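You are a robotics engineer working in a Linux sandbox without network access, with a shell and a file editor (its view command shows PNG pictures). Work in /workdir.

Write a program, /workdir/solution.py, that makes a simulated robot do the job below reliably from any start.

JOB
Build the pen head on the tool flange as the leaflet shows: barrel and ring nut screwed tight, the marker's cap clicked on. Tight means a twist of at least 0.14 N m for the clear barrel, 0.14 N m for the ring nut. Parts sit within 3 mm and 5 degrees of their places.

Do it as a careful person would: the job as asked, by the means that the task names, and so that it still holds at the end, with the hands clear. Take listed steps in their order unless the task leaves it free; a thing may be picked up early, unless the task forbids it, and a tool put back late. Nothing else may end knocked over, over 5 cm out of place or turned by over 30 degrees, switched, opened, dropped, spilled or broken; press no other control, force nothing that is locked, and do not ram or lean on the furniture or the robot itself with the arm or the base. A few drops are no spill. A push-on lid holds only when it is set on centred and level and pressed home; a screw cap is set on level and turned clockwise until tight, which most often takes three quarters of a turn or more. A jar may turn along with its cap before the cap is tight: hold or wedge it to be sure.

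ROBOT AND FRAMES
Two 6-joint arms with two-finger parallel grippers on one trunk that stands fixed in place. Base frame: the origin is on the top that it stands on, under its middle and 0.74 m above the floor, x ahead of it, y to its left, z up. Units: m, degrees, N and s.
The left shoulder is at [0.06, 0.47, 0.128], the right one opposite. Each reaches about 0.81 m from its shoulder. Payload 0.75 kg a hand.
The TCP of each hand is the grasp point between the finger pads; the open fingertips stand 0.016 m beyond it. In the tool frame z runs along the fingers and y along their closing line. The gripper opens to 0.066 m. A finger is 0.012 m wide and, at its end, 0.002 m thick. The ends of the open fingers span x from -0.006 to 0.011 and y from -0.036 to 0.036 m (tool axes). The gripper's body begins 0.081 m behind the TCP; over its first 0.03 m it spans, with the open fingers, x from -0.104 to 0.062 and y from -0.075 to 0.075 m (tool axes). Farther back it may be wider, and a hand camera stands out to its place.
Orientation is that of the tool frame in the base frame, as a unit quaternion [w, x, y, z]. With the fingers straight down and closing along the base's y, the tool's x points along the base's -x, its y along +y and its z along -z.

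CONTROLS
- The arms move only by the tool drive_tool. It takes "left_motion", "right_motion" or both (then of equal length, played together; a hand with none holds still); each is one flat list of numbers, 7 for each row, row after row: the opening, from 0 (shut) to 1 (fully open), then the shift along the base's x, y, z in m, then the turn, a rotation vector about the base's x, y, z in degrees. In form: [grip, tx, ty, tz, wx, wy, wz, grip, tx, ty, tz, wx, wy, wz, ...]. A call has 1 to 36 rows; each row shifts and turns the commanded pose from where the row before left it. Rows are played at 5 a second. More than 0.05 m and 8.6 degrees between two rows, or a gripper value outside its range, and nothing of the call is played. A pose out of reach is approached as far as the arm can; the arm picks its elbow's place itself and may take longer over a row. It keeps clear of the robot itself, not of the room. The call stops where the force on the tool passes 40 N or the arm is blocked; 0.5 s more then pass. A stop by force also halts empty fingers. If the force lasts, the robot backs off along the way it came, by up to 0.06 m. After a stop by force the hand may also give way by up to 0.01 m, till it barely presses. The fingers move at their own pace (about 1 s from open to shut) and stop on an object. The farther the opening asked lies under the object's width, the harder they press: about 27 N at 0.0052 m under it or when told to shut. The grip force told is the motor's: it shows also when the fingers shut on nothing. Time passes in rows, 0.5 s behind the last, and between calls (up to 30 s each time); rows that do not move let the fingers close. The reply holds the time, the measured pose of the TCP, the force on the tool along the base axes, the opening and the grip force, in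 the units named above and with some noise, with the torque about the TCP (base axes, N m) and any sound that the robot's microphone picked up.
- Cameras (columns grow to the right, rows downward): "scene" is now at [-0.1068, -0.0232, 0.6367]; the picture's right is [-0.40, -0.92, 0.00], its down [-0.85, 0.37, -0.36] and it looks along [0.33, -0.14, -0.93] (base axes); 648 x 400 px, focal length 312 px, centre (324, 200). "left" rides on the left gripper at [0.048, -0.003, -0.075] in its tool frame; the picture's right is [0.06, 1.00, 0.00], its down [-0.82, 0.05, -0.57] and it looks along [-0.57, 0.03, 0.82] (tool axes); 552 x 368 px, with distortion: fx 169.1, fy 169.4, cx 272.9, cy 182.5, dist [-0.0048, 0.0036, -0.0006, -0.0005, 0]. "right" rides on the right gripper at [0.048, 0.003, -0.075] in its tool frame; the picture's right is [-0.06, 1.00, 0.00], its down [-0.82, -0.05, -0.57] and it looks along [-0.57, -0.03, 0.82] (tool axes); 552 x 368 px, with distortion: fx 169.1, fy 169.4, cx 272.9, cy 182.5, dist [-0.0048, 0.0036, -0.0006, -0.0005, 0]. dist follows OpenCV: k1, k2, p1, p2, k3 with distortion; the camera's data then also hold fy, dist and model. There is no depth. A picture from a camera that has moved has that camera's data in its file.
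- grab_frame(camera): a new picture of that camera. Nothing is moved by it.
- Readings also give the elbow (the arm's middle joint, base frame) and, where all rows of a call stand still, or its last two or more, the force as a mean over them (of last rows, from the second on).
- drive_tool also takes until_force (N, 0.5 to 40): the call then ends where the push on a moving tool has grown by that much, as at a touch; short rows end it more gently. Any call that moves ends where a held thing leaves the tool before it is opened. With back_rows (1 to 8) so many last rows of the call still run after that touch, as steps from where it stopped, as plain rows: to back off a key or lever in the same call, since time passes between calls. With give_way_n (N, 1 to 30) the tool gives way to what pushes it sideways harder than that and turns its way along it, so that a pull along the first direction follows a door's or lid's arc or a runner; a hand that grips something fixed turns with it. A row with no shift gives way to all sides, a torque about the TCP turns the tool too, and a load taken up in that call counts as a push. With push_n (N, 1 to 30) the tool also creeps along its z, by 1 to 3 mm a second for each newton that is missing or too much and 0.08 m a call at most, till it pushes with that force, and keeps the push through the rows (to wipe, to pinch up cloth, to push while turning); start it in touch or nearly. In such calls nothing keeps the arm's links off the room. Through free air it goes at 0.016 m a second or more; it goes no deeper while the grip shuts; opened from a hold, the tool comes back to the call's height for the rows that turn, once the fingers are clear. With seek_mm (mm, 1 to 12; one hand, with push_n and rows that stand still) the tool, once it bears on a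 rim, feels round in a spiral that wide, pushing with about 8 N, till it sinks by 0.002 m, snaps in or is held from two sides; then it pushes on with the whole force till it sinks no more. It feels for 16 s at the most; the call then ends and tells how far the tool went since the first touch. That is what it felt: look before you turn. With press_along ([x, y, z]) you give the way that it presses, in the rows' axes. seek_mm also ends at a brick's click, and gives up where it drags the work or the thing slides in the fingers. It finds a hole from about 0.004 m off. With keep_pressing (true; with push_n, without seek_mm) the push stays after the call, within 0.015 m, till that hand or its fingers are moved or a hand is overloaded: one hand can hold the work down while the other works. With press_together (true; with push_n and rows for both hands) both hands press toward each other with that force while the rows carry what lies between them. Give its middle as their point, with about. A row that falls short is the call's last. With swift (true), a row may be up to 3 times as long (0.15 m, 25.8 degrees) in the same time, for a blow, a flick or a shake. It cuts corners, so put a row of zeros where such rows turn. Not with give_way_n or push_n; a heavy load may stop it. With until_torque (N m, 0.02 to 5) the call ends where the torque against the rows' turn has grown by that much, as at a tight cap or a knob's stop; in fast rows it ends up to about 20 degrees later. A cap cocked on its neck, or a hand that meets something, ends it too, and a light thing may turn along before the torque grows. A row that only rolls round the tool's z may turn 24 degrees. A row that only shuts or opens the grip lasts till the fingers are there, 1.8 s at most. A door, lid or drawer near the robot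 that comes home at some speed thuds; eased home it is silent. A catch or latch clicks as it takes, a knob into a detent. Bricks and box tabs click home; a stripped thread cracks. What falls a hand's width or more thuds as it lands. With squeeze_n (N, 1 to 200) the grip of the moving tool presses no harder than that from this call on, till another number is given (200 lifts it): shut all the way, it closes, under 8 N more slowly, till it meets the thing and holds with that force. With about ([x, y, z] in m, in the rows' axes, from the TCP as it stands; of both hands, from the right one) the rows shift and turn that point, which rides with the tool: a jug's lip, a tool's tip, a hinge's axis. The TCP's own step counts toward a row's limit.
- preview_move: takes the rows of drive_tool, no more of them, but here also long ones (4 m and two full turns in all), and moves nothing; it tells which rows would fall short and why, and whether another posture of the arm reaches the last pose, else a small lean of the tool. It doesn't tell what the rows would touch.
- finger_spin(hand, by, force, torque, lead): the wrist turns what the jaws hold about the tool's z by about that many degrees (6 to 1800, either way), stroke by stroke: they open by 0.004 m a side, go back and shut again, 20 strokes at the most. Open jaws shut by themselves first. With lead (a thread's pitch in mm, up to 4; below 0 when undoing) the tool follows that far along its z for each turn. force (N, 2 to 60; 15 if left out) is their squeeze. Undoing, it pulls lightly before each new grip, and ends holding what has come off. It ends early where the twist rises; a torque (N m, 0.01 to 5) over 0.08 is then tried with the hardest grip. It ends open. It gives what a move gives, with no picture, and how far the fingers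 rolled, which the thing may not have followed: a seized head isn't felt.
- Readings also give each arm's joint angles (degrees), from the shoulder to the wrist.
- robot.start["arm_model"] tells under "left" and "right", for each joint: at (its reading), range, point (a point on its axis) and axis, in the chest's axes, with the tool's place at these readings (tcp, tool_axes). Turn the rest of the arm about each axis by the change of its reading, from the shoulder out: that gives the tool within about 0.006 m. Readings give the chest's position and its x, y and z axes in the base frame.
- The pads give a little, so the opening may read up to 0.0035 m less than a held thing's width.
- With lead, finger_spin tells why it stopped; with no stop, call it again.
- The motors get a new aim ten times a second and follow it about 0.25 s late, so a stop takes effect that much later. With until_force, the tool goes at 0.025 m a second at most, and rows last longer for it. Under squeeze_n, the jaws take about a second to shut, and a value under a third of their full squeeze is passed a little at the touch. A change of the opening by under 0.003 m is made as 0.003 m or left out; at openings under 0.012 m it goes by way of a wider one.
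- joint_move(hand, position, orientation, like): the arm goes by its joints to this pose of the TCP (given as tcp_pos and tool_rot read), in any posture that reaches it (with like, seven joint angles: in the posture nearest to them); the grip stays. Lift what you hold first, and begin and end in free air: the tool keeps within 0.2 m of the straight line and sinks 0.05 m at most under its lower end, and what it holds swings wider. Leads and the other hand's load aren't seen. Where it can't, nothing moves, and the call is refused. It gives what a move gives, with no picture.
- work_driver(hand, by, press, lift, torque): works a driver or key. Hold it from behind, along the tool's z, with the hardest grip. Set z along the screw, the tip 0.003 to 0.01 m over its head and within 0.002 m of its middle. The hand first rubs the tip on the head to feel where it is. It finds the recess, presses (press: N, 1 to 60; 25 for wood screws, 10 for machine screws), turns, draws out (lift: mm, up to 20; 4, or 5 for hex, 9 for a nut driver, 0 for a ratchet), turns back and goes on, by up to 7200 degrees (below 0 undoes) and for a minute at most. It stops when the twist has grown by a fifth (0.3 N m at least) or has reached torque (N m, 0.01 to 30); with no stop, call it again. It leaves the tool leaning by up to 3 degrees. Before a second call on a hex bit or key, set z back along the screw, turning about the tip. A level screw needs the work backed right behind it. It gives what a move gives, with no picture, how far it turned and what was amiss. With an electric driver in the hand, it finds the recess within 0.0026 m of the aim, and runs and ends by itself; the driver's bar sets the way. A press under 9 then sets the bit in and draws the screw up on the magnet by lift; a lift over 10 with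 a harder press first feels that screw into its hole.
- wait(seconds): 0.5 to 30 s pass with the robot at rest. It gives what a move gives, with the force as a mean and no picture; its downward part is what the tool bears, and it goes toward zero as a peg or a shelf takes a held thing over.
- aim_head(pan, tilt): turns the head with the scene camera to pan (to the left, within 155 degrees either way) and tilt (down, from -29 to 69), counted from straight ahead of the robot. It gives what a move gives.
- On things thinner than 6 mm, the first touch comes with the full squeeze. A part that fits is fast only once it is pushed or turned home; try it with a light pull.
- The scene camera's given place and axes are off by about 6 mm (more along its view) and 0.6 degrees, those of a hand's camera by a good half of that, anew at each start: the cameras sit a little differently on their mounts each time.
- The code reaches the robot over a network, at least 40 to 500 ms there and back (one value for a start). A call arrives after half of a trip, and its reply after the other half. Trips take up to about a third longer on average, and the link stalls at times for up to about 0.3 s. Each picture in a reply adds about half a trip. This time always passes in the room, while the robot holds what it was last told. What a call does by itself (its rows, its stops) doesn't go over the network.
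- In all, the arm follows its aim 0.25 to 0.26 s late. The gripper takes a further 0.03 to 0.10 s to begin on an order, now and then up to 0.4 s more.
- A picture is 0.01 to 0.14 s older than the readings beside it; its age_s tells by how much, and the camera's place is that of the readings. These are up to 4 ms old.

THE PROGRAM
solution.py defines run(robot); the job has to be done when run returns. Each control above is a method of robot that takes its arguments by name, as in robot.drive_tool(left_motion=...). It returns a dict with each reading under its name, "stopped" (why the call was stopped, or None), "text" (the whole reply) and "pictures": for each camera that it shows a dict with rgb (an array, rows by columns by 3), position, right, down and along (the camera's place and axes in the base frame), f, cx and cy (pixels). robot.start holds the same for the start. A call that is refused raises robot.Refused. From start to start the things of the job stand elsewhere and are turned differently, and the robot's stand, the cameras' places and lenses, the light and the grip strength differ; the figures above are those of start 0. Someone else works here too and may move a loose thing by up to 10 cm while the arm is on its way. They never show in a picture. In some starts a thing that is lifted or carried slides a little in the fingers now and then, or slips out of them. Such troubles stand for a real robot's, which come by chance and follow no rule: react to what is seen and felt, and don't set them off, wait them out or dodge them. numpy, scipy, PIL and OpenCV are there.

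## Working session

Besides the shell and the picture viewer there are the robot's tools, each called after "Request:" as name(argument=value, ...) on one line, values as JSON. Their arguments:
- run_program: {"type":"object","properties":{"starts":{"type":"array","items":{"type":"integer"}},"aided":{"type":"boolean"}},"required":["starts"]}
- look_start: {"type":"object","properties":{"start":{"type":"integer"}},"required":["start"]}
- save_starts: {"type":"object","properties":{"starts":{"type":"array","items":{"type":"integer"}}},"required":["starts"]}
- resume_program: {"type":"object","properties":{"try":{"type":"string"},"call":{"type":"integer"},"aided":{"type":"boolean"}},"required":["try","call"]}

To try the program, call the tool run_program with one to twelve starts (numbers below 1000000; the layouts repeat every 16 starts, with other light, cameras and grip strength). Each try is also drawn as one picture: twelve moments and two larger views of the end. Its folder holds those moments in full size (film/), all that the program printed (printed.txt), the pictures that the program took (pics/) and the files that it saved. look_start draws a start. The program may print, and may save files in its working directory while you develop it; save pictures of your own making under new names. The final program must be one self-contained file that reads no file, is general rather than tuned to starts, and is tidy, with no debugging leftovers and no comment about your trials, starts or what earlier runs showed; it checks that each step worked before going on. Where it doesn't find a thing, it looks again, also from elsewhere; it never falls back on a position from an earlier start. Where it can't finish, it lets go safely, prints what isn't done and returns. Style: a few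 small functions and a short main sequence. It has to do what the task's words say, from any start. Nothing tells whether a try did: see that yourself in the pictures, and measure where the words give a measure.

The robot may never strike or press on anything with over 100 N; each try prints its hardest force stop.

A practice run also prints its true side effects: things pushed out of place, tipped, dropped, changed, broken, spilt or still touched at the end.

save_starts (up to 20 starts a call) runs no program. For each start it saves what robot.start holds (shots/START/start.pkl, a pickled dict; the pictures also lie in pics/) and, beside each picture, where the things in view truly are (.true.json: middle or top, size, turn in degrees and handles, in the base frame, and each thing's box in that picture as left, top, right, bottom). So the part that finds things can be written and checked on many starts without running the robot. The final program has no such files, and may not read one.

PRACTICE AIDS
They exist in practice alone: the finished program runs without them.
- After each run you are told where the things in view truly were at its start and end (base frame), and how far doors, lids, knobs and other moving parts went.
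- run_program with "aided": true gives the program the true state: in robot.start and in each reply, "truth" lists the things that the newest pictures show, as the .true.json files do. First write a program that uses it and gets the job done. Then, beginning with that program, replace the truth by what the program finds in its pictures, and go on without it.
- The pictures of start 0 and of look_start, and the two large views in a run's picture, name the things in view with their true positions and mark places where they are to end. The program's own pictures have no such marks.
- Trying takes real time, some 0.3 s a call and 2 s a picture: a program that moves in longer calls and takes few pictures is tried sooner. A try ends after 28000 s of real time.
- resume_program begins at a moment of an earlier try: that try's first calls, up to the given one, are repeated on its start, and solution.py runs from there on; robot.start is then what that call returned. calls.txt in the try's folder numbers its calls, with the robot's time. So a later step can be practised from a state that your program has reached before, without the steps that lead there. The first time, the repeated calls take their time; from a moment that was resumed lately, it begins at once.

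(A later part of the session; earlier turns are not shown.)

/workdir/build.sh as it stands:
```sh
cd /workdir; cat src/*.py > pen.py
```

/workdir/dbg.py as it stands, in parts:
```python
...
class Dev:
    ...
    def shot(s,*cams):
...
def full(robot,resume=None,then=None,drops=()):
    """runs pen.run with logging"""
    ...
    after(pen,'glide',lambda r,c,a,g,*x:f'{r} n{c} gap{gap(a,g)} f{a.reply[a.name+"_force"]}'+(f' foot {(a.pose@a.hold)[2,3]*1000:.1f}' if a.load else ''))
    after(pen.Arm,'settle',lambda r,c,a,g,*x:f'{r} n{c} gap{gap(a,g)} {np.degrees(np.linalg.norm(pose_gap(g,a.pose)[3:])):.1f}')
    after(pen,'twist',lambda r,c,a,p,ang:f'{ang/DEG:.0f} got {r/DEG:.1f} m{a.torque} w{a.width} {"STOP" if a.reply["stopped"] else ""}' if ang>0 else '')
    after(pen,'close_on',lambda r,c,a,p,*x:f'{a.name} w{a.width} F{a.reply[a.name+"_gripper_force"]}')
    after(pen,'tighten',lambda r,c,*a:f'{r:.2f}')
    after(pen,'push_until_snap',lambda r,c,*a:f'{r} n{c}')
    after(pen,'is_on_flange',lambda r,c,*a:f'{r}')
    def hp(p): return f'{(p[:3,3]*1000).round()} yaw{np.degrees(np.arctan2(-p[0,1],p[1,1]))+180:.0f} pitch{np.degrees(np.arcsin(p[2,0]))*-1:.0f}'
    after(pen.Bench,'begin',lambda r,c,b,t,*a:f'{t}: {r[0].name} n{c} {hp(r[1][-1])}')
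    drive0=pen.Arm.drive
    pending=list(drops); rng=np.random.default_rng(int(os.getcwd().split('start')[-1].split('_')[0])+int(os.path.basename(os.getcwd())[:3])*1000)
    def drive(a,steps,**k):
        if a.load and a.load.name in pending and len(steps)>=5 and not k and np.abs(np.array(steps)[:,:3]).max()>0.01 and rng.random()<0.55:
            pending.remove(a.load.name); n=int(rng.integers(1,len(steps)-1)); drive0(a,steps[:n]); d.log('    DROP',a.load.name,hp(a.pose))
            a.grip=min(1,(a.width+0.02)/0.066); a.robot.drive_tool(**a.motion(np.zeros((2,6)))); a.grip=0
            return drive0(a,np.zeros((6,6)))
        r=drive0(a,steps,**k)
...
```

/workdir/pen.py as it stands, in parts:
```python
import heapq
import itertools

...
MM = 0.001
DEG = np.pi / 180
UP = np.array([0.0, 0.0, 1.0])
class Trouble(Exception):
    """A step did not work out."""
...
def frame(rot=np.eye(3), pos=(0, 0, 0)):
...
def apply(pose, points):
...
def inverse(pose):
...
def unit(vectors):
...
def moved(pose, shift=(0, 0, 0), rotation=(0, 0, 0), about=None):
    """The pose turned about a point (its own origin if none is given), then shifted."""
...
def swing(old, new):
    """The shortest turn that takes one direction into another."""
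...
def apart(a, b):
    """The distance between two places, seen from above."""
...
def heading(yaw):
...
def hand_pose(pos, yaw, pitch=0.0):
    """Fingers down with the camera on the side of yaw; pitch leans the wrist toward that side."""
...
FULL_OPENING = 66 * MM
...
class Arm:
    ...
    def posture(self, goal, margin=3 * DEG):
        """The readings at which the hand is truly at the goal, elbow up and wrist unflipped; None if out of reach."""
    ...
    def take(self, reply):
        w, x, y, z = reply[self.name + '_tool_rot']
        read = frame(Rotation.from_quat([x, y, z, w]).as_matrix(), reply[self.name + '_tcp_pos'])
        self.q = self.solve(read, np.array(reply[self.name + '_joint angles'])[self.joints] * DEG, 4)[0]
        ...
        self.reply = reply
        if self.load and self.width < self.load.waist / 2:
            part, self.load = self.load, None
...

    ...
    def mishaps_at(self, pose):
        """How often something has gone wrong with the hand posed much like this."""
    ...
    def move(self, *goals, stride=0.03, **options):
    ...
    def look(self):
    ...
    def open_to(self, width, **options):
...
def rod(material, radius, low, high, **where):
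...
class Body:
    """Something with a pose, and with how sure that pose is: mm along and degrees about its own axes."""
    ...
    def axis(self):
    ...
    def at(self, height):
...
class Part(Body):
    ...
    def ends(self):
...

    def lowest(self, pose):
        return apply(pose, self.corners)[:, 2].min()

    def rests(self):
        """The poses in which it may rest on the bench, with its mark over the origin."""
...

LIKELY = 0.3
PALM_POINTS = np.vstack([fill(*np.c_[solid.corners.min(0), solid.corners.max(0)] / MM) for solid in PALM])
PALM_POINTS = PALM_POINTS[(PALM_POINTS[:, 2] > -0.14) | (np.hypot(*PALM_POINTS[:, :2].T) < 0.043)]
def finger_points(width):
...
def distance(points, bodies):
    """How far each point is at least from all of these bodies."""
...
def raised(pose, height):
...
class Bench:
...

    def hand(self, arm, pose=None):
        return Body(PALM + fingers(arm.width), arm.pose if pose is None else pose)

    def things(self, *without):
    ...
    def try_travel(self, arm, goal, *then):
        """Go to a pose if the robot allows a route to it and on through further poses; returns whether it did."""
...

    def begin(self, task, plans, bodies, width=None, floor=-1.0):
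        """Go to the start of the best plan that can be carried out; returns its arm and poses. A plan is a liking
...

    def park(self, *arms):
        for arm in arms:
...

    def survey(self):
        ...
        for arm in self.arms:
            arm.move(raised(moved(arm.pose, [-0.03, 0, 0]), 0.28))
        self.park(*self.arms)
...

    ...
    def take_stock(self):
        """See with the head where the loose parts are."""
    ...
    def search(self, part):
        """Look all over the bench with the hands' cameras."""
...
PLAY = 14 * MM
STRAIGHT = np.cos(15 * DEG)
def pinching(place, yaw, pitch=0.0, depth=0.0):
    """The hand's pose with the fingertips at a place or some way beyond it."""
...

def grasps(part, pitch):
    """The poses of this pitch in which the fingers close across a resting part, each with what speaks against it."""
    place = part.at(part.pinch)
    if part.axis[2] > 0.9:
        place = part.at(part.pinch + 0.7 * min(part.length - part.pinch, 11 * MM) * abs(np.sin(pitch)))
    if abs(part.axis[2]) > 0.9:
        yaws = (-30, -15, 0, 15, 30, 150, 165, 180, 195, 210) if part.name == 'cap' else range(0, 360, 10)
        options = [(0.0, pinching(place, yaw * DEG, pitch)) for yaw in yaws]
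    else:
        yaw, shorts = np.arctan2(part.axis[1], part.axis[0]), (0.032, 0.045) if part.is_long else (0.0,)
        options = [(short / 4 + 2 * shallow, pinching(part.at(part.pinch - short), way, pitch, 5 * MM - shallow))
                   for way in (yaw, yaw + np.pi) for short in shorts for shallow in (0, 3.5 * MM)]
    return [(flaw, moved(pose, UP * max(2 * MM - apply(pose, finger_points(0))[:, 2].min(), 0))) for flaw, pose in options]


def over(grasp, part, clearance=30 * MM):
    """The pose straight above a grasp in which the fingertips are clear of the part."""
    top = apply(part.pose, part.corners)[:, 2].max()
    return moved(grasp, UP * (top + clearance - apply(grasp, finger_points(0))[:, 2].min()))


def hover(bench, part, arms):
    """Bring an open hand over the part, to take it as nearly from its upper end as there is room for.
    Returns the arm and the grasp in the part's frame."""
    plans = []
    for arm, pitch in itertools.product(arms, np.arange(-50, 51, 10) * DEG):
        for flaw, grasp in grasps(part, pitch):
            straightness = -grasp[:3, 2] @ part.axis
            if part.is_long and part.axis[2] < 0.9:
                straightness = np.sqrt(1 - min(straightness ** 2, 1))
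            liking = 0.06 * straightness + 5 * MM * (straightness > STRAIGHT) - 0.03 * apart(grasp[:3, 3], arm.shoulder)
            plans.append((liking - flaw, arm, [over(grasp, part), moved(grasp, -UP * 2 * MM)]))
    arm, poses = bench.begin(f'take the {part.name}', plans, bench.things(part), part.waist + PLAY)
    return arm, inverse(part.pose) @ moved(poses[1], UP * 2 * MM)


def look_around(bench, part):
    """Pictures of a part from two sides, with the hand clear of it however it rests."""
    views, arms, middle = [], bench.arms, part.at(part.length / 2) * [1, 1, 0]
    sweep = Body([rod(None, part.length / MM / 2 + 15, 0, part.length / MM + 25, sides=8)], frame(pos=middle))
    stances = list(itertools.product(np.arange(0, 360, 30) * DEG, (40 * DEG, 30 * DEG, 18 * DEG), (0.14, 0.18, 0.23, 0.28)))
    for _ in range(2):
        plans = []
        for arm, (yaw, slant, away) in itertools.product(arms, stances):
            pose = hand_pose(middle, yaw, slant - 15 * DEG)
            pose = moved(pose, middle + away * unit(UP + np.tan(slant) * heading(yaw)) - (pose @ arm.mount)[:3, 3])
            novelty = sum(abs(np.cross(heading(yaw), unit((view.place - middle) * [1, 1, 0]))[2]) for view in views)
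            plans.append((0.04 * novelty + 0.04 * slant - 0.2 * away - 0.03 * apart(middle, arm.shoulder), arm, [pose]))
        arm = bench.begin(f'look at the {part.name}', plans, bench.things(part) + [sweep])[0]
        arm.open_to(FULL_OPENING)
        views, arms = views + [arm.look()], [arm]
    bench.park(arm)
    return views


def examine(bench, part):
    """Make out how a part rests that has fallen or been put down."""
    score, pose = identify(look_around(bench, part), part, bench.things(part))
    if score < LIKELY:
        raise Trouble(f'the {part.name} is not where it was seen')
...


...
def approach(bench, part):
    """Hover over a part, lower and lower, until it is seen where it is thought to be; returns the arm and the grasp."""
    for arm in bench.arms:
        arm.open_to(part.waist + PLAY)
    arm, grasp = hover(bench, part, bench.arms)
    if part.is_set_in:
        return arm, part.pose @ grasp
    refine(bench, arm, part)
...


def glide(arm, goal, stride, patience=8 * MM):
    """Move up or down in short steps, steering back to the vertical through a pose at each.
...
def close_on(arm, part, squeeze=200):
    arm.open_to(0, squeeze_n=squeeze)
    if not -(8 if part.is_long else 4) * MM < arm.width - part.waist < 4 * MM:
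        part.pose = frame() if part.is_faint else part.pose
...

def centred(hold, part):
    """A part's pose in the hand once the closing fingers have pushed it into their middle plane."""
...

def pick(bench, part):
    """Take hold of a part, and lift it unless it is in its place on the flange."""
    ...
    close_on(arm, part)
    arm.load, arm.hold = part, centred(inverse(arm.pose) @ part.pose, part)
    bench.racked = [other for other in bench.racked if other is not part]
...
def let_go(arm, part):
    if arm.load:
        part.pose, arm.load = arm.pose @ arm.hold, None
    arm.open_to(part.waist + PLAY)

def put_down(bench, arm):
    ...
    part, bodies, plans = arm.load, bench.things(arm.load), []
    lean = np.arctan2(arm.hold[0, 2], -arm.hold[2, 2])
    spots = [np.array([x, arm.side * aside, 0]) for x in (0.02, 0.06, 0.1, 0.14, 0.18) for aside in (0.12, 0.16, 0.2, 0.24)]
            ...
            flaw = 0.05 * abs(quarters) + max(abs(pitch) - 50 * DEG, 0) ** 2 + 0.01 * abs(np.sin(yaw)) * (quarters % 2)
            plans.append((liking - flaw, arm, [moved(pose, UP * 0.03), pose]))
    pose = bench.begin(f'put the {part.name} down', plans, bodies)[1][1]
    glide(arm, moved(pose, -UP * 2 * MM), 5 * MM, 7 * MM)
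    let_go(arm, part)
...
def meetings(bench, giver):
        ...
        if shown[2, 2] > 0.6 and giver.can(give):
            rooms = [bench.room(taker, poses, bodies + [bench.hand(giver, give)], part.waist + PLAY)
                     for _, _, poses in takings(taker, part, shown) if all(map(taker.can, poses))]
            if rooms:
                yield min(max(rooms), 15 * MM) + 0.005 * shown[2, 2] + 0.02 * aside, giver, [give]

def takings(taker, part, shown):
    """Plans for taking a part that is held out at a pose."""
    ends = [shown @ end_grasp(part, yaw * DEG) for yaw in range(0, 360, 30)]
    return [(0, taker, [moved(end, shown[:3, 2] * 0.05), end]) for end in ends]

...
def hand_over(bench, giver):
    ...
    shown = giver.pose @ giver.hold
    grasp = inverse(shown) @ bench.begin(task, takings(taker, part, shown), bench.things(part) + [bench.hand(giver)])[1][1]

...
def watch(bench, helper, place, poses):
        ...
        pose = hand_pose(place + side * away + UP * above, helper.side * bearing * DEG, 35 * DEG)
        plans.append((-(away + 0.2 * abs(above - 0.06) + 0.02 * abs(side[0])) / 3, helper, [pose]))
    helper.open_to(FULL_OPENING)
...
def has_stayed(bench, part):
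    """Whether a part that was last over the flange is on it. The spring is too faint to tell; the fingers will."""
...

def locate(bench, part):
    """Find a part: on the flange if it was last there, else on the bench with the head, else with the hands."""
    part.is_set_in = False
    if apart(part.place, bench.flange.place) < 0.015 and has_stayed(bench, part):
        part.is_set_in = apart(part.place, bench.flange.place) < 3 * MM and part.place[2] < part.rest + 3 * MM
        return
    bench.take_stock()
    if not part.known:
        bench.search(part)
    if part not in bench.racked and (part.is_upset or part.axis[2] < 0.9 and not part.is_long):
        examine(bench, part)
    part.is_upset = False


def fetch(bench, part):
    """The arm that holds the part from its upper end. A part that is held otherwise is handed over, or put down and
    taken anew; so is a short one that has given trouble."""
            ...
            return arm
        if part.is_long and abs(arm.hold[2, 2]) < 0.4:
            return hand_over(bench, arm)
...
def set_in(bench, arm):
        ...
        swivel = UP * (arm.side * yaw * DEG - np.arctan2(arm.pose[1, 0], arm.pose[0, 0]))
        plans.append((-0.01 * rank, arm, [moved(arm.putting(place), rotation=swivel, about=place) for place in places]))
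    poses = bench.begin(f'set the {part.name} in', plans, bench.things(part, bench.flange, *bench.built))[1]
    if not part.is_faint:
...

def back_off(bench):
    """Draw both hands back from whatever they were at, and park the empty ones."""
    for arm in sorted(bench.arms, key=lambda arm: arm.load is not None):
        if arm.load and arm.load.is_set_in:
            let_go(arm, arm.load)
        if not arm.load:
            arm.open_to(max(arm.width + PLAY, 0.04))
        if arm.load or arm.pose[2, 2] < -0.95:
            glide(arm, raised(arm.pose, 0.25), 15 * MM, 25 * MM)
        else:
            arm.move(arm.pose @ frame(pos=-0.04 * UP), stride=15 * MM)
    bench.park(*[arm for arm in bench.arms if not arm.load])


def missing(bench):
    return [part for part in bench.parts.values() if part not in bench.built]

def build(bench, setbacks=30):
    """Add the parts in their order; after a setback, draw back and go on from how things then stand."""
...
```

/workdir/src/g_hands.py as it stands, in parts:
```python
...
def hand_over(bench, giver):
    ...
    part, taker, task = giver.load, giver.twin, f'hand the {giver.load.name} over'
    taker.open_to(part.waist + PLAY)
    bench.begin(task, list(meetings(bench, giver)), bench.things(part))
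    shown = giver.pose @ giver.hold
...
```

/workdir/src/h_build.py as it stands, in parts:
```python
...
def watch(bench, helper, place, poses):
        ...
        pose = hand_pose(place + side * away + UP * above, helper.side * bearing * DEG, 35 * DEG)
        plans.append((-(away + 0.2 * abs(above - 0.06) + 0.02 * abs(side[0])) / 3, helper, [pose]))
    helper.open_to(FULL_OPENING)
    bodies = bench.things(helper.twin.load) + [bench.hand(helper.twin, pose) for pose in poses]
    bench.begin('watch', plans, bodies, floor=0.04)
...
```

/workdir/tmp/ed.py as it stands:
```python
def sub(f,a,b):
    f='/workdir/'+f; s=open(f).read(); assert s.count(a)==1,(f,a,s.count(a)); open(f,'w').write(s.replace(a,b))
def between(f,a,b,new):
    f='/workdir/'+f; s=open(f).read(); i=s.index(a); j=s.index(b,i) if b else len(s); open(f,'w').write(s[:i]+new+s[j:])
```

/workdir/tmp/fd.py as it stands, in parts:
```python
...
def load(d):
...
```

View /workdir/tmp/m.png

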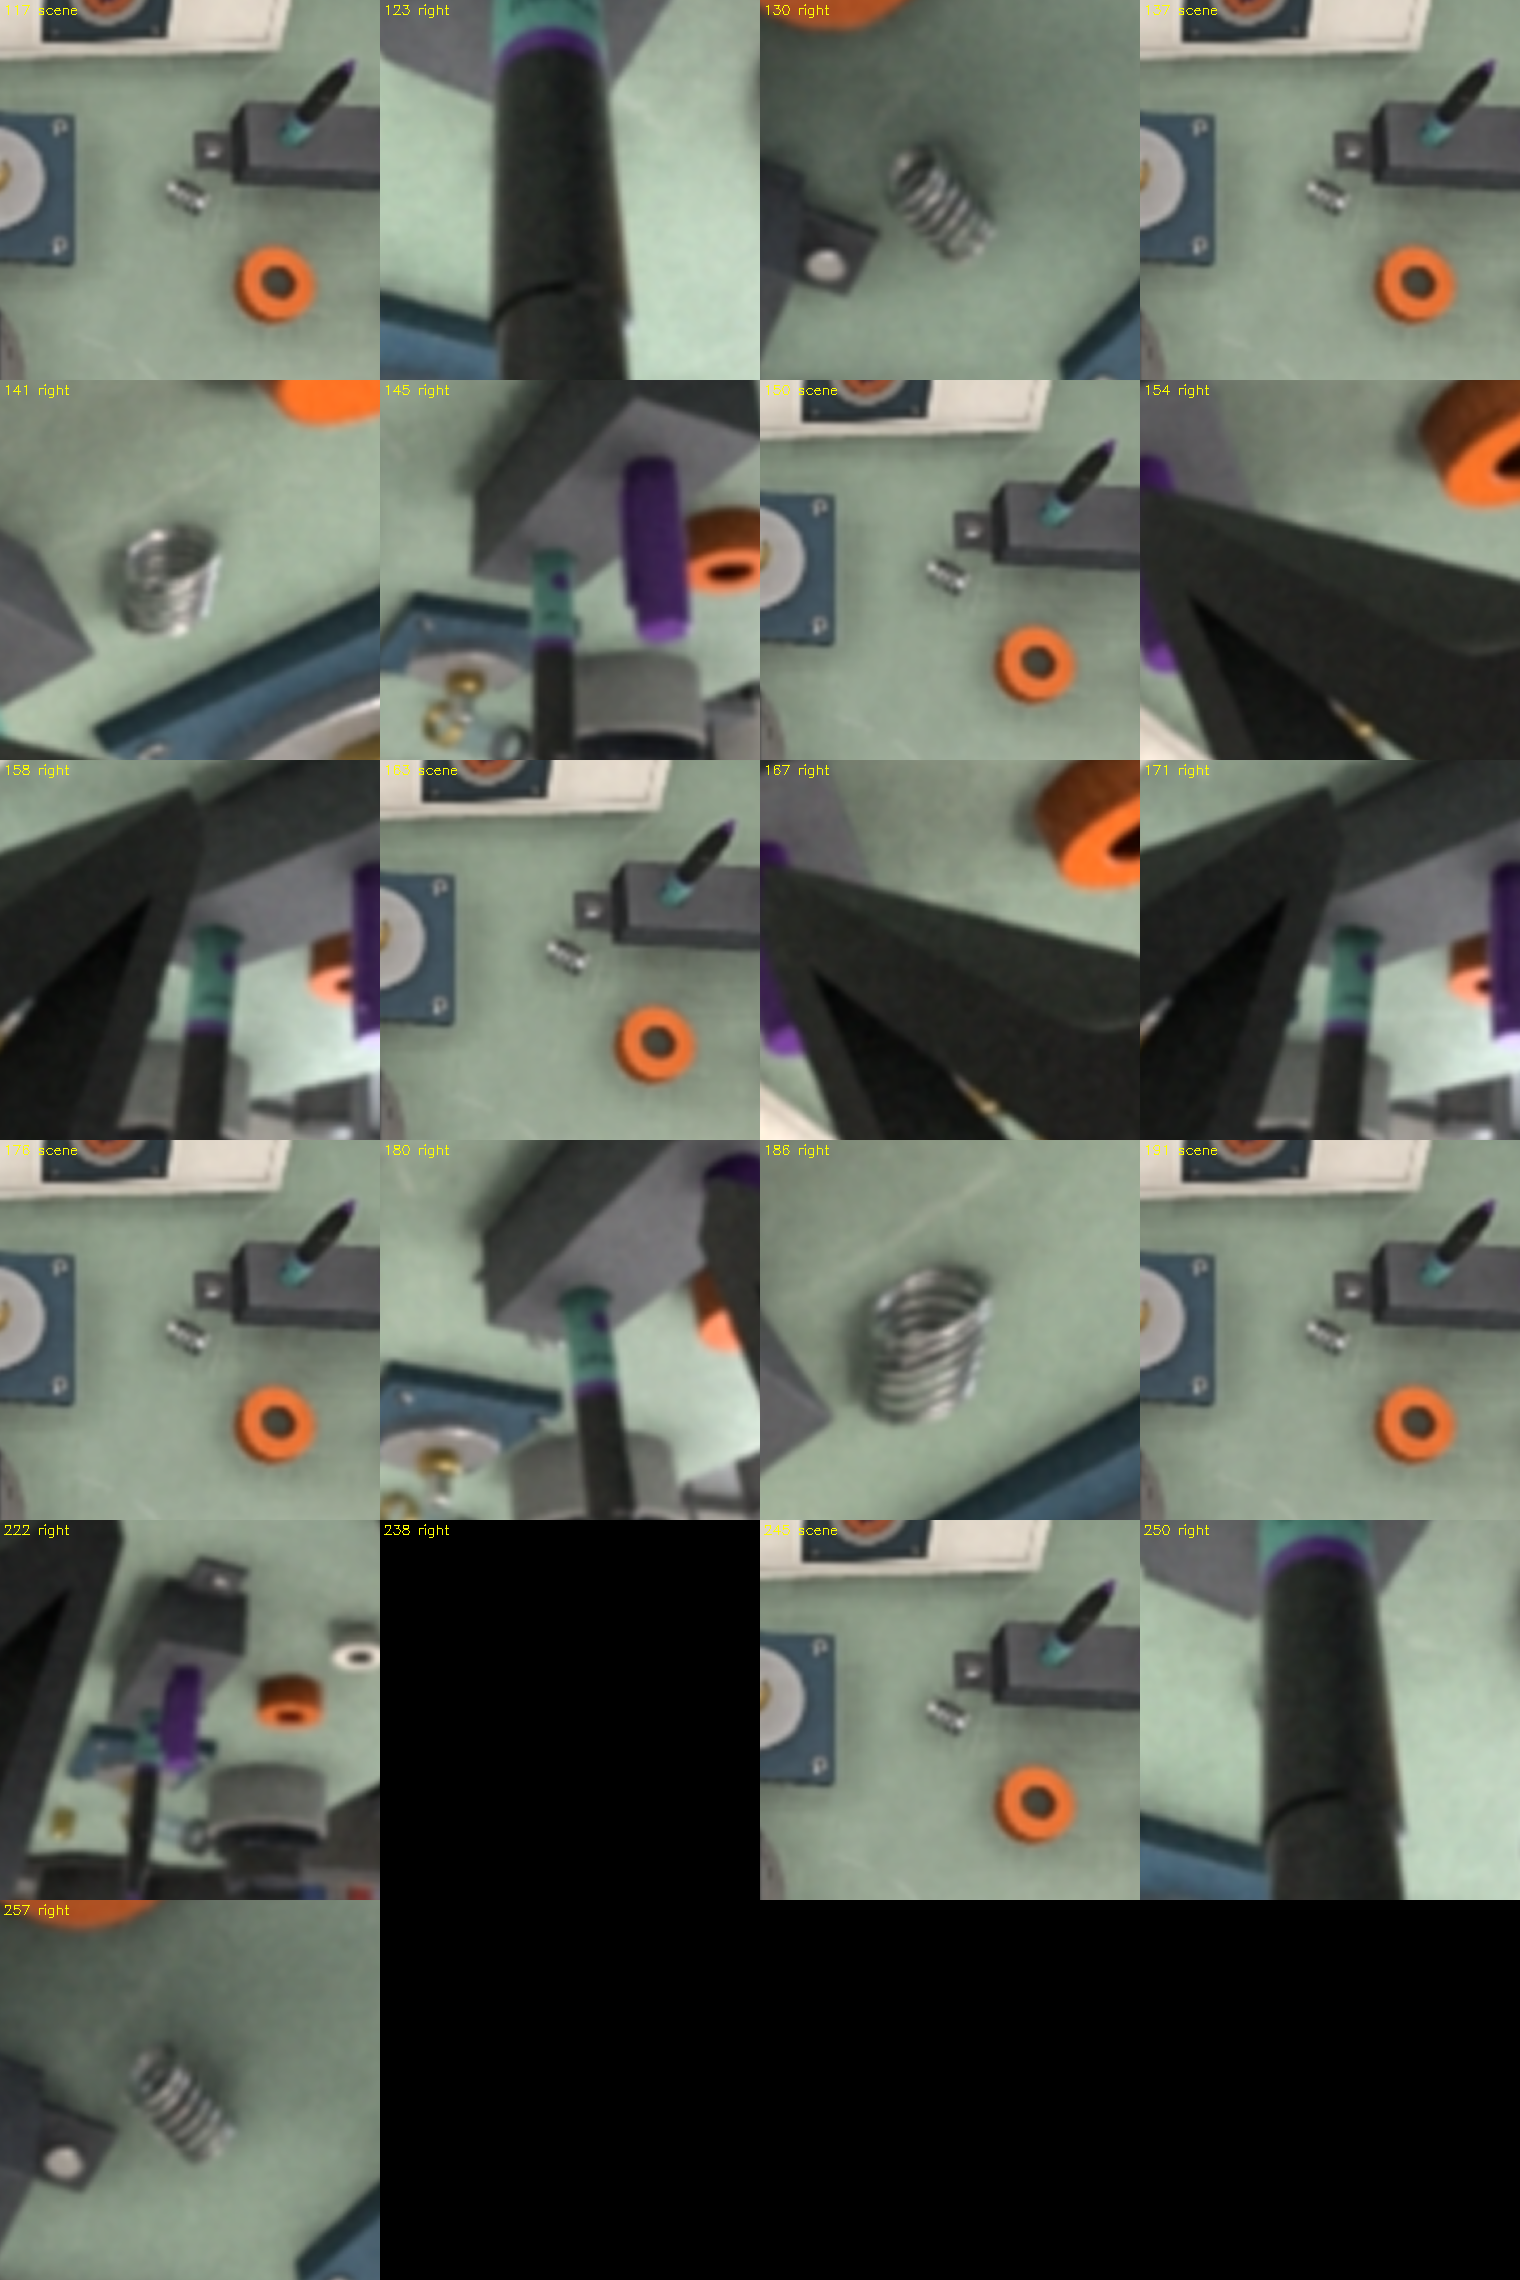

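```bash
cd /workdir; cp -r src old/src_ctx5; cat > tmp/e1.py <<'E'
import sys; sys.path.insert(0,'/workdir/tmp')
from ed import *
sub('src/a_base.py','import heapq\n','import collections\nimport heapq\n')
# start move
sub('src/f_bench.py',"arm.move(raised(moved(arm.pose, [-0.03, 0, 0]), 0.28))","arm.move(raised(moved(arm.pose, [-0.03, (arm.shoulder[1] - arm.pose[1, 3]) / 4, 0]), 0.28))")
# plans
sub('src/f_bench.py',"LIKELY = 0.3\n","Plan = collections.namedtuple('Plan', 'liking arm poses width', defaults=[None])\nLIKELY = 0.3\n")
between('src/f_bench.py','    def begin(','    def park(','''    def begin(self, task, plans, bodies, floor=-1.0):
        """Go to the start of the best plan that can be carried out, and return it. Lack of room for the hand, opened
        to the plan's width, a wound-up wrist and mishaps are taken off a plan's liking, which is in metres."""
        queue = sorted((-plan.liking, False, index) for index, plan in enumerate(plans))
        while queue:
            cost, rated, index = heapq.heappop(queue)
            _, arm, poses, width = plans[index]
            if rated and self.try_travel(arm, *poses):
                return plans[index]
            if not rated and all(map(arm.can, poses)):
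                room = self.room(arm, poses, bodies, width, floor)
                if room > -2 * MM:
                    cost += max(15 * MM - room, 0) + 1.5 * MM * abs(arm.posture(poses[0])[5])
                    heapq.heappush(queue, (cost + 0.015 * arm.mishaps_at(poses[-1]), True, index))
        raise Trouble(f'no room to {task}')

''')
sub('src/b_arm.py',"self.width < self.load.waist / 2:","self.width < min(self.load.waist, self.load.length) / 2:")
sub('src/d_zparts.py',"    def lowest(self, pose):","""    def is_endwise(self, hand):
        \"\"\"Whether the fingers of a hand at this pose close on its two ends.\"\"\"
        return abs(hand[:3, 1] @ self.axis) > 0.7

    def width_in(self, hand):
        return self.length if self.is_endwise(hand) else self.waist

    def lowest(self, pose):""")
between('src/g_hands.py','def grasps(','def over(','''def grasps(part, pitch):
    """The poses of this pitch in which the fingers close on a resting part, each with what speaks against it."""
    place, yaw = part.at(part.pinch), np.arctan2(part.axis[1], part.axis[0])
    if part.axis[2] > 0.9:
        place = part.at(part.pinch + 0.7 * min(part.length - part.pinch, 11 * MM) * abs(np.sin(pitch)))
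    if abs(part.axis[2]) > 0.9:
        yaws = (-30, -15, 0, 15, 30, 150, 165, 180, 195, 210) if part.name == 'cap' else range(0, 360, 10)
        options = [(0.0, pinching(place, yaw * DEG, pitch)) for yaw in yaws]
    else:
        holds = [(0.0, part.pinch, yaw), (0.08, part.length / 2, yaw + np.pi / 2)]
        if part.is_long:
            holds = [(0.0, part.pinch - 0.032, yaw), (0.004, part.pinch - 0.045, yaw), (0.04, 0.8 * part.length, yaw)]
        options = [(flaw + 2 * shallow, pinching(part.at(height), way + back, pitch, 5 * MM - shallow))
                   for flaw, height, way in holds for back in (0, np.pi) for shallow in (0, 3.5 * MM)]
    return [(flaw, moved(pose, UP * max(2 * MM - apply(pose, finger_points(0))[:, 2].min(), 0))) for flaw, pose in options]


''')
between('src/g_hands.py','def hover(','def examine(','''def hover(bench, part, arms):
    """Bring an open hand over the part, to take it as nearly from its upper end as there is room for.
    Returns the arm and the grasp in the part's frame."""
    plans = []
    for arm, pitch in itertools.product(arms, np.arange(-50, 51, 10) * DEG):
        for flaw, grasp in grasps(part, pitch):
            straightness = -grasp[:3, 2] @ part.axis
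            if part.is_long and part.axis[2] < 0.9 or part.is_endwise(grasp):
                straightness = np.cos(pitch)
            liking = 0.06 * straightness + 5 * MM * (straightness > STRAIGHT) - 0.03 * apart(grasp[:3, 3], arm.shoulder)
            plans.append(Plan(liking - flaw, arm, [over(grasp, part), moved(grasp, -UP * 2 * MM)], part.width_in(grasp) + PLAY))
    plan = bench.begin(f'take the {part.name}', plans, bench.things(part))
    plan.arm.open_to(plan.width)
    return plan.arm, inverse(part.pose) @ moved(plan.poses[1], UP * 2 * MM)


def look_around(bench, part):
    """Pictures of a part from two sides, with nothing before it and the hand clear of it however it rests."""
    views, arms, bodies, middle = [], bench.arms, bench.things(part), part.at(part.length / 2)
    sweep = Body([rod(None, part.length / MM / 2 + 15, 0, part.length / MM + 25, sides=8)], frame(pos=middle * [1, 1, 0]))
    stances = list(itertools.product(np.arange(0, 360, 30) * DEG, (40 * DEG, 30 * DEG, 18 * DEG), (0.14, 0.18, 0.23, 0.28)))
    for _ in range(2):
        plans = []
        for arm, (yaw, slant, away) in itertools.product(arms, stances):
            sight = np.linspace(middle, middle + away * unit(UP + np.tan(slant) * heading(yaw)), 20)
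            pose = hand_pose(middle, yaw, slant - 15 * DEG)
            novelty = sum(abs(np.cross(heading(yaw), unit((view.place - middle) * [1, 1, 0]))[2]) for view in views)
            liking = 0.04 * novelty + 0.04 * slant - 0.2 * away - 0.03 * apart(middle, arm.shoulder)
            liking += 5 * min(distance(sight[3:], bodies).min(), 12 * MM)
            plans.append(Plan(liking, arm, [moved(pose, sight[-1] - (pose @ arm.mount)[:3, 3])]))
        arm = bench.begin(f'look at the {part.name}', plans, bodies + [sweep]).arm
        arm.open_to(FULL_OPENING)
        views, arms = views + [arm.look()], [arm]
    bench.park(arm)
    return views


''')
sub('src/g_hands.py','''    for arm in bench.arms:
        arm.open_to(part.waist + PLAY)
    arm, grasp = hover(bench, part, bench.arms)
    if part.is_set_in:
''','''    arm, grasp = hover(bench, part, bench.arms)
    if bench.is_over_flange(part):
''')
sub('src/f_bench.py','    def hand(self, arm','''    def is_over_flange(self, part):
        return apart(part.place, self.flange.place) < 0.015

    def hand(self, arm''')
sub('src/g_hands.py',"< arm.width - part.waist < 4 * MM","< arm.width - part.width_in(arm.pose) < 4 * MM")
between('src/g_hands.py','def centred(','def pick(','''def centred(arm, part):
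    """A part's pose in the hand once the closing fingers have pushed it into their middle."""
    hold = inverse(arm.pose) @ part.pose
    hold = moved(hold, rotation=swing(hold[:3, 2], hold[:3, 2] * ([0, 1, 0] if part.is_endwise(arm.pose) else [1, 0, 1])))
    return moved(hold, (0, -apply(hold, UP * part.length / 2)[1], 0))


''')
sub('src/g_hands.py',"centred(inverse(arm.pose) @ part.pose, part)","centred(arm, part)")
sub('src/g_hands.py',"""arm.load = arm.pose @ arm.hold, None
    arm.open_to(part.waist + PLAY)""","""arm.load = arm.pose @ arm.hold, None
    arm.open_to(part.width_in(arm.pose) + PLAY)""")
sub('src/g_hands.py',"plans.append((liking - flaw, arm, [moved(pose, UP * 0.03), pose]))","plans.append(Plan(liking - flaw, arm, [moved(pose, UP * 0.03), pose]))")
sub('src/g_hands.py',"plans, bodies)[1][1]\n    glide","plans, bodies).poses[1]\n    glide")
sub('src/g_hands.py',"lean = np.arctan2(arm.hold[0, 2], -arm.hold[2, 2])","lean = 0.0 if part.is_endwise(arm.pose) else np.arctan2(arm.hold[0, 2], -arm.hold[2, 2])")
sub('src/g_hands.py',"""            rooms = [bench.room(taker, poses, bodies + [bench.hand(giver, give)], part.waist + PLAY)
                     for _, _, poses in takings(taker, part, shown) if all(map(taker.can, poses))]""","""            rooms = [bench.room(taker, plan.poses, bodies + [bench.hand(giver, give)], plan.width)
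                     for plan in takings(taker, part, shown) if all(map(taker.can, plan.poses))]""")
sub('src/g_hands.py',"yield min(max(rooms), 15 * MM) + 0.005 * shown[2, 2] + 0.02 * aside, giver, [give]","yield Plan(min(max(rooms), 15 * MM) + 0.005 * shown[2, 2] + 0.02 * aside, giver, [give])")
sub('src/g_hands.py',"[(0, taker, [moved(end, shown[:3, 2] * 0.05), end]) for end in ends]","[Plan(0, taker, [moved(end, shown[:3, 2] * 0.05), end], part.waist + PLAY) for end in ends]")
sub('src/g_hands.py',"[bench.hand(giver)])[1][1]","[bench.hand(giver)]).poses[1]")
sub('src/h_build.py',"plans.append((-(away + 0.2","plans.append(Plan(-(away + 0.2")
sub('src/h_build.py',"plans.append((-0.01 * rank","plans.append(Plan(-0.01 * rank")
sub('src/h_build.py',"*bench.built))[1]","*bench.built)).poses")
between('src/h_build.py','def locate(','def fetch(','''def locate(bench, part):
    """Find a part: on the flange if it was last there, else on the bench with the head, else with the hands."""
    part.is_set_in = False
    if bench.is_over_flange(part) and has_stayed(bench, part):
        is_seated = apart(part.place, bench.flange.place) < 3 * MM and part.place[2] < part.rest + 3 * MM
        part.is_set_in = is_seated and not part.is_faint
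        return
    bench.take_stock()
    if not part.known:
        bench.search(part)
    if part not in bench.racked and (part.is_upset or part.axis[2] < 0.9 and not part.is_long):
        examine(bench, part)
    part.is_upset = False


''')
sub('src/h_build.py',"if part.is_long and abs(arm.hold[2, 2]) < 0.4:","if part.is_long and abs(arm.hold[2, 2]) < 0.4 and inverse(arm.hold)[2, 3] < part.pinch - 0.02:")
between('src/h_build.py','def back_off(','def missing(','''def back_off(bench):
    """Draw the hands back from whatever they were at, a watching one first, and park the empty ones."""
    for arm in sorted(bench.arms, key=lambda arm: (arm.load is not None, -arm.pose[2, 2])):
        if arm.load and arm.load.is_set_in:
            let_go(arm, arm.load)
        if not arm.load:
            arm.open_to(max(arm.width + PLAY, 0.04))
        if arm.load or arm.pose[2, 2] < -0.95:
            glide(arm, raised(arm.pose, 0.25), 15 * MM, 25 * MM)
        else:
            arm.move(arm.pose @ frame(pos=-0.04 * UP), stride=15 * MM)
        if not arm.load:
            bench.park(arm)


''')
sub('dbg.py',"f'{t}: {r[0].name} n{c} {hp(r[1][-1])}'","f'{t}: {r.arm.name} n{c} {hp(r.poses[-1])}'")
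E
python3 tmp/e1.py && sh build.sh && python3 -c "import pen" ; grep -n "width_in\|is_endwise" pen.py
```

```text
618:    def is_endwise(self, hand):
622:    def width_in(self, hand):
623:        return self.length if self.is_endwise(hand) else self.waist
1021:            if part.is_long and part.axis[2] < 0.9 or part.is_endwise(grasp):
1024:            plans.append(Plan(liking - flaw, arm, [over(grasp, part), moved(grasp, -UP * 2 * MM)], part.width_in(grasp) + PLAY))
1111:    if not -(8 if part.is_long else 4) * MM < arm.width - part.width_in(arm.pose) < 4 * MM:
1119:    hold = moved(hold, rotation=swing(hold[:3, 2], hold[:3, 2] * ([0, 1, 0] if part.is_endwise(arm.pose) else [1, 0, 1])))
1142:    arm.open_to(part.width_in(arm.pose) + PLAY)
1148:    lean = 0.0 if part.is_endwise(arm.pose) else np.arctan2(arm.hold[0, 2], -arm.hold[2, 2])
```

```bash
cd /workdir; cat > tmp/e2.py <<'E'
import sys; sys.path.insert(0,'/workdir/tmp')
from ed import *
sub('src/f_bench.py',"""            if rated and self.try_travel(arm, *poses):
                return plans[index]
""","""            if rated and width and arm.grip != min(width / FULL_OPENING, 1):
                arm.open_to(width)
            if rated and self.try_travel(arm, *poses):
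                return plans[index]
""")
sub('src/g_hands.py',"    plan.arm.open_to(plan.width)\n","")
sub('src/g_hands.py',"(pose @ arm.mount)[:3, 3])]))","(pose @ arm.mount)[:3, 3])], FULL_OPENING))")
sub('src/g_hands.py',"        arm.open_to(FULL_OPENING)\n","")
sub('src/g_hands.py',"    taker.open_to(part.waist + PLAY)\n","")
sub('src/h_build.py',"/ 3, helper, [pose]))\n    helper.open_to(FULL_OPENING)\n","/ 3, helper, [pose], FULL_OPENING))\n")
E
python3 tmp/e2.py && sh build.sh; grep -n "MARK pre_cap\|DROP cap" runs/030_start2/out.txt | head -4;  grep -n "MARK pre_marker\|DROP marker" runs/030_start0/out.txt | head -4; grep -n "MARK pre_spring\|DROP spring" runs/030_start[46]/out.txt | head -8
cat > solution.py <<'E'
import dbg, os
def run(robot):
    n=int(os.getcwd().split('start')[-1].split('_')[0])
    run,name={2:('030_start2','pre_cap_CAP'),0:('030_start0','pre_marker_MARKER')}[n]
    dbg.full(robot,resume=(run,name))
E
ls runs/030_start2/ck_pre_cap* runs/030_start0/ck_pre_marker* | head -50 | tr '\n' ' '
```

```text
550:[1089] MARK pre_cap
564:[1116]     DROP cap [ 145. -194.  245.] yaw255 pitch-1
570:[1123] MARK pre_cap_1123
583:[1138] MARK pre_cap_1138
228:[453] MARK pre_marker
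244:[484]     DROP marker [ 150. -206.  160.] yaw255 pitch-0
250:[495] MARK pre_marker_495
266:[529] MARK pre_marker_529
runs/030_start4/out.txt:2:[35] MARK pre_spring
runs/030_start4/out.txt:19:[64] MARK pre_spring_64
runs/030_start4/out.txt:42:[100]     DROP spring [  19. -111.  114.] yaw240 pitch0
runs/030_start4/out.txt:48:[116] MARK pre_spring_116
runs/030_start4/out.txt:63:[136] MARK pre_spring_136
runs/030_start4/out.txt:78:[149] MARK pre_spring_149
runs/030_start4/out.txt:93:[162] MARK pre_spring_162
runs/030_start4/out.txt:108:[175] MARK pre_spring_175
runs/030_start0/ck_pre_marker.pkl runs/030_start0/ck_pre_marker_1008.pkl runs/030_start0/ck_pre_marker_1067.pkl runs/030_start0/ck_pre_marker_1112.pkl runs/030_start0/ck_pre_marker_1175.pkl runs/030_start0/ck_pre_marker_1220.pkl runs/030_start0/ck_pre_marker_1285.pkl runs/030_start0/ck_pre_marker_1353.pkl runs/030_start0/ck_pre_marker_1421.pkl runs/030_start0/ck_pre_marker_1487.pkl runs/030_start0/ck_pre_marker_1544.pkl runs/030_start0/ck_pre_marker_1604.pkl runs/030_start0/ck_pre_marker_1649.pkl runs/030_start0/ck_pre_marker_1694.pkl runs/030_start0/ck_pre_marker_1739.pkl runs/030_start0/ck_pre_marker_1803.pkl runs/030_start0/ck_pre_marker_1869.pkl runs/030_start0/ck_pre_marker_1937.pkl runs/030_start0/ck_pre_marker_2003.pkl runs/030_start0/ck_pre_marker_495.pkl runs/030_start0/ck_pre_marker_529.pkl runs/030_start0/ck_pre_marker_610.pkl runs/030_start0/ck_pre_marker_684.pkl runs/030_start0/ck_pre_marker_750.pkl runs/030_start0/ck_pre_marker_816.pkl runs/030_start0/ck_pre_marker_873.pkl runs/030_start0/ck_pre_marker_939.pkl runs/030_start2/ck_pre_cap.pkl runs/030_start2/ck_pre_cap_1123.pkl runs/030_start2/ck_pre_cap_1138.pkl runs/030_start2/ck_pre_cap_1153.pkl runs/030_start2/ck_pre_cap_1179.pkl runs/030_start2/ck_pre_cap_1205.pkl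 runs/030_start2/ck_pre_cap_1231.pkl runs/030_start2/ck_pre_cap_1257.pkl runs/030_start2/ck_pre_cap_1283.pkl runs/030_start2/ck_pre_cap_1309.pkl runs/030_start2/ck_pre_cap_1335.pkl runs/030_start2/ck_pre_cap_1361.pkl runs/030_start2/ck_pre_cap_1387.pkl runs/030_start2/ck_pre_cap_1413.pkl runs/030_start2/ck_pre_cap_1439.pkl runs/030_start2/ck_pre_cap_1465.pkl runs/030_start2/ck_pre_cap_1491.pkl runs/030_start2/ck_pre_cap_1517.pkl runs/030_start2/ck_pre_cap_1543.pkl runs/030_start2/ck_pre_cap_1569.pkl 
```

```bash
cd /workdir; cat > solution.py <<'E'
import dbg, os, pen
def then(d,b):
    p=pen.missing(b)[0]
    pen.build.__defaults__=(6,)
    m=pen.missing; pen.missing=lambda b:[q for q in m(b) if q is p]
    pen.build(b); d.shot('scene')
def run(robot):
    n=int(os.getcwd().split('start')[-1].split('_')[0])
    dbg.full(robot,resume={2:('030_start2','pre_cap_1123'),0:('030_start0','pre_marker_529'),4:('030_start4','pre_spring_116')}[n],then=then)
E
```

```text
(no output)
```

Request:
resume_program(try="030_start2", call=1123, aided=true)

```text
start 2: the program crashed; ended at 1608 s after 0 calls; force stops 1, the hardest at 40 N; side effects: none; picture: runs/033_start2/film.png
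truly, at the start (base frame, m): long spring middle [0.076, 0.318, 0.012], turned 145.0 degrees; brass plunger middle [0.147, 0.22, 0.012], turned -133.0 degrees; purple ink marker middle [0.147, -0.2, 0.068], turned -90.0 degrees; guide bush middle [0.068, -0.232, 0.008], turned -48.0 degrees; clear barrel middle [0.073, 0.184, 0.017], turned 60.0 degrees; ring nut middle [-0.007, -0.216, 0.01], turned -52.0 degrees; purple marker cap middle [0.148, -0.26, 0.057], turned -90.0 degrees; leaflet middle [0.31, -0.043, 0.133], turned -95.0 degrees
truly, at the end (base frame, m): long spring middle [0.117, -0.03, 0.044], turned -47.0 degrees; brass plunger middle [0.117, -0.031, 0.068], turned -104.0 degrees; purple ink marker middle [0.117, -0.031, 0.126], turned -132.0 degrees; clear barrel middle [0.117, -0.03, 0.072], turned -15.0 degrees; ring nut middle [0.117, -0.03, 0.125], turned -80.0 degrees; purple marker cap middle [0.179, -0.189, 0.007], turned 176.0 degrees; leaflet middle [0.31, -0.043, 0.133], turned -95.0 degrees
Traceback (most recent call last):
  File "solution.py", line 1, in <module>
    import dbg, os, pen
ModuleNotFoundError: No module named 'dbg'
```

Request:
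resume_program(try="030_start0", call=529, aided=true)

```text
start 0: the program crashed; ended at 800 s after 0 calls; force stops 0; side effects: none; picture: runs/034_start0/film.png
truly, at the start (base frame, m): long spring middle [0.098, 0.143, 0.012], turned 157.0 degrees; brass plunger middle [-0.004, 0.174, 0.012], turned -79.0 degrees; purple ink marker middle [0.147, -0.2, 0.068], turned -90.0 degrees; guide bush middle [0.03, -0.221, 0.008], turned 104.0 degrees; clear barrel middle [0.185, -0.08, 0.017], turned -49.0 degrees; ring nut middle [0.013, -0.129, 0.01], turned 75.0 degrees; purple marker cap middle [0.148, -0.26, 0.057], turned -90.0 degrees
truly, at the end (base frame, m): long spring middle [0.117, -0.031, 0.044], turned 24.0 degrees; brass plunger middle [0.117, -0.031, 0.068], turned 9.0 degrees; purple ink marker middle [0.028, 0.079, 0.007], turned 148.0 degrees; guide bush middle [0.03, -0.221, 0.008], turned 104.0 degrees; clear barrel middle [0.117, -0.03, 0.072], turned -119.0 degrees; ring nut middle [0.013, -0.129, 0.01], turned 75.0 degrees; purple marker cap middle [0.148, -0.26, 0.057], turned -90.0 degrees; leaflet middle [0.342, -0.027, 0.133], turned -91.0 degrees
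Traceback (most recent call last):
  File "solution.py", line 1, in <module>
    import dbg, os, pen
ModuleNotFoundError: No module named 'dbg'
```

Request:
resume_program(try="030_start4", call=116, aided=true)

```text
start 4: the program crashed; ended at 208 s after 0 calls; force stops 0; side effects: none; picture: runs/035_start4/film.png
truly, at the start (base frame, m): long spring middle [0.086, -0.136, 0.012], turned 104.0 degrees; brass plunger middle [0.139, 0.176, 0.012], turned 139.0 degrees; purple ink marker middle [0.147, -0.2, 0.068], turned -90.0 degrees; guide bush middle [0.062, -0.274, 0.008], turned -143.0 degrees; clear barrel middle [0.046, 0.136, 0.017], turned -32.0 degrees; ring nut middle [0.064, -0.189, 0.01], turned 105.0 degrees; purple marker cap middle [0.148, -0.26, 0.057], turned -90.0 degrees; leaflet middle [0.293, 0.011, 0.133], turned -85.0 degrees
truly, at the end (base frame, m): long spring middle [0.116, -0.145, 0.008], turned -26.0 degrees; brass plunger middle [0.139, 0.176, 0.012], turned 139.0 degrees; purple ink marker middle [0.147, -0.2, 0.068], turned -90.0 degrees; guide bush middle [0.062, -0.274, 0.008], turned -143.0 degrees; clear barrel middle [0.046, 0.136, 0.017], turned -32.0 degrees; ring nut middle [0.064, -0.192, 0.01], turned 104.0 degrees; purple marker cap middle [0.148, -0.26, 0.057], turned -90.0 degrees; leaflet middle [0.293, 0.011, 0.133], turned -85.0 degrees
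Traceback (most recent call last):
  File "solution.py", line 1, in <module>
    import dbg, os, pen
ModuleNotFoundError: No module named 'dbg'
```

```bash
cd /workdir; sed -i "1i import sys; sys.path.insert(0,'/workdir')" solution.py; cat tmp/solution_dev.py; head -3 solution.py
```

```text
import sys; sys.path[:0]=['/workdir','/workdir/tmp']
import dbg
def run(robot): dbg.full(robot, drops='spring plunger barrel marker bush nut cap'.split())
import sys; sys.path.insert(0,'/workdir')
import dbg, os, pen
def then(d,b):
```

Request:
resume_program(try="030_start2", call=1123, aided=true)

```text
start 2: the program ran to its end; ended at 1802 s after 84 calls; force stops 0; side effects: none; picture: runs/036_start2/film.png
truly, at the start (base frame, m): long spring middle [0.076, 0.318, 0.012], turned 145.0 degrees; brass plunger middle [0.147, 0.22, 0.012], turned -133.0 degrees; purple ink marker middle [0.147, -0.2, 0.068], turned -90.0 degrees; guide bush middle [0.068, -0.232, 0.008], turned -48.0 degrees; clear barrel middle [0.073, 0.184, 0.017], turned 60.0 degrees; ring nut middle [-0.007, -0.216, 0.01], turned -52.0 degrees; purple marker cap middle [0.148, -0.26, 0.057], turned -90.0 degrees; leaflet middle [0.31, -0.043, 0.133], turned -95.0 degrees
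truly, at the end (base frame, m): purple ink marker middle [0.117, -0.031, 0.126], turned -132.0 degrees; clear barrel middle [0.117, -0.03, 0.072], turned -15.0 degrees; ring nut middle [0.117, -0.03, 0.125], turned -80.0 degrees; purple marker cap middle [0.179, -0.189, 0.007], turned 176.0 degrees; leaflet middle [0.31, -0.043, 0.133], turned -95.0 degrees
```

Request:
resume_program(try="030_start0", call=529, aided=true)

```text
start 0: the program ran to its end; ended at 1058 s after 234 calls; force stops 0; side effects: none; picture: runs/037_start0/film.png
truly, at the start (base frame, m): long spring middle [0.098, 0.143, 0.012], turned 157.0 degrees; brass plunger middle [-0.004, 0.174, 0.012], turned -79.0 degrees; purple ink marker middle [0.147, -0.2, 0.068], turned -90.0 degrees; guide bush middle [0.03, -0.221, 0.008], turned 104.0 degrees; clear barrel middle [0.185, -0.08, 0.017], turned -49.0 degrees; ring nut middle [0.013, -0.129, 0.01], turned 75.0 degrees; purple marker cap middle [0.148, -0.26, 0.057], turned -90.0 degrees
truly, at the end (base frame, m): long spring middle [0.117, -0.031, 0.044], turned 24.0 degrees; brass plunger middle [0.117, -0.031, 0.068], turned 8.0 degrees; purple ink marker middle [0.117, -0.031, 0.126], turned -76.0 degrees; guide bush middle [0.03, -0.221, 0.008], turned 104.0 degrees; clear barrel middle [0.117, -0.03, 0.072], turned -119.0 degrees; ring nut middle [0.013, -0.129, 0.01], turned 75.0 degrees; purple marker cap middle [0.148, -0.26, 0.057], turned -90.0 degrees; leaflet middle [0.342, -0.027, 0.133], turned -91.0 degrees
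truly, parts that move: light switch rocker turns from -7 (shut) to 7 (open) degrees: 7 at the start, 7 to 7 on the way, 7 at the end
```

Request:
resume_program(try="030_start4", call=116, aided=true)

```text
start 4: the program ran to its end; ended at 569 s after 200 calls; force stops 0; side effects: none; picture: runs/038_start4/film.png
truly, at the start (base frame, m): long spring middle [0.086, -0.136, 0.012], turned 104.0 degrees; brass plunger middle [0.139, 0.176, 0.012], turned 139.0 degrees; purple ink marker middle [0.147, -0.2, 0.068], turned -90.0 degrees; guide bush middle [0.062, -0.274, 0.008], turned -143.0 degrees; clear barrel middle [0.046, 0.136, 0.017], turned -32.0 degrees; ring nut middle [0.064, -0.189, 0.01], turned 105.0 degrees; purple marker cap middle [0.148, -0.26, 0.057], turned -90.0 degrees; leaflet middle [0.293, 0.011, 0.133], turned -85.0 degrees
truly, at the end (base frame, m): long spring middle [0.117, -0.029, 0.044], turned -150.0 degrees; brass plunger middle [0.139, 0.176, 0.012], turned 139.0 degrees; purple ink marker middle [0.147, -0.2, 0.068], turned -90.0 degrees; guide bush middle [0.062, -0.274, 0.008], turned -143.0 degrees; clear barrel middle [0.046, 0.136, 0.017], turned -32.0 degrees; ring nut middle [0.064, -0.192, 0.01], turned 104.0 degrees; purple marker cap middle [0.148, -0.26, 0.057], turned -90.0 degrees; leaflet middle [0.293, 0.011, 0.133], turned -85.0 degrees
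```

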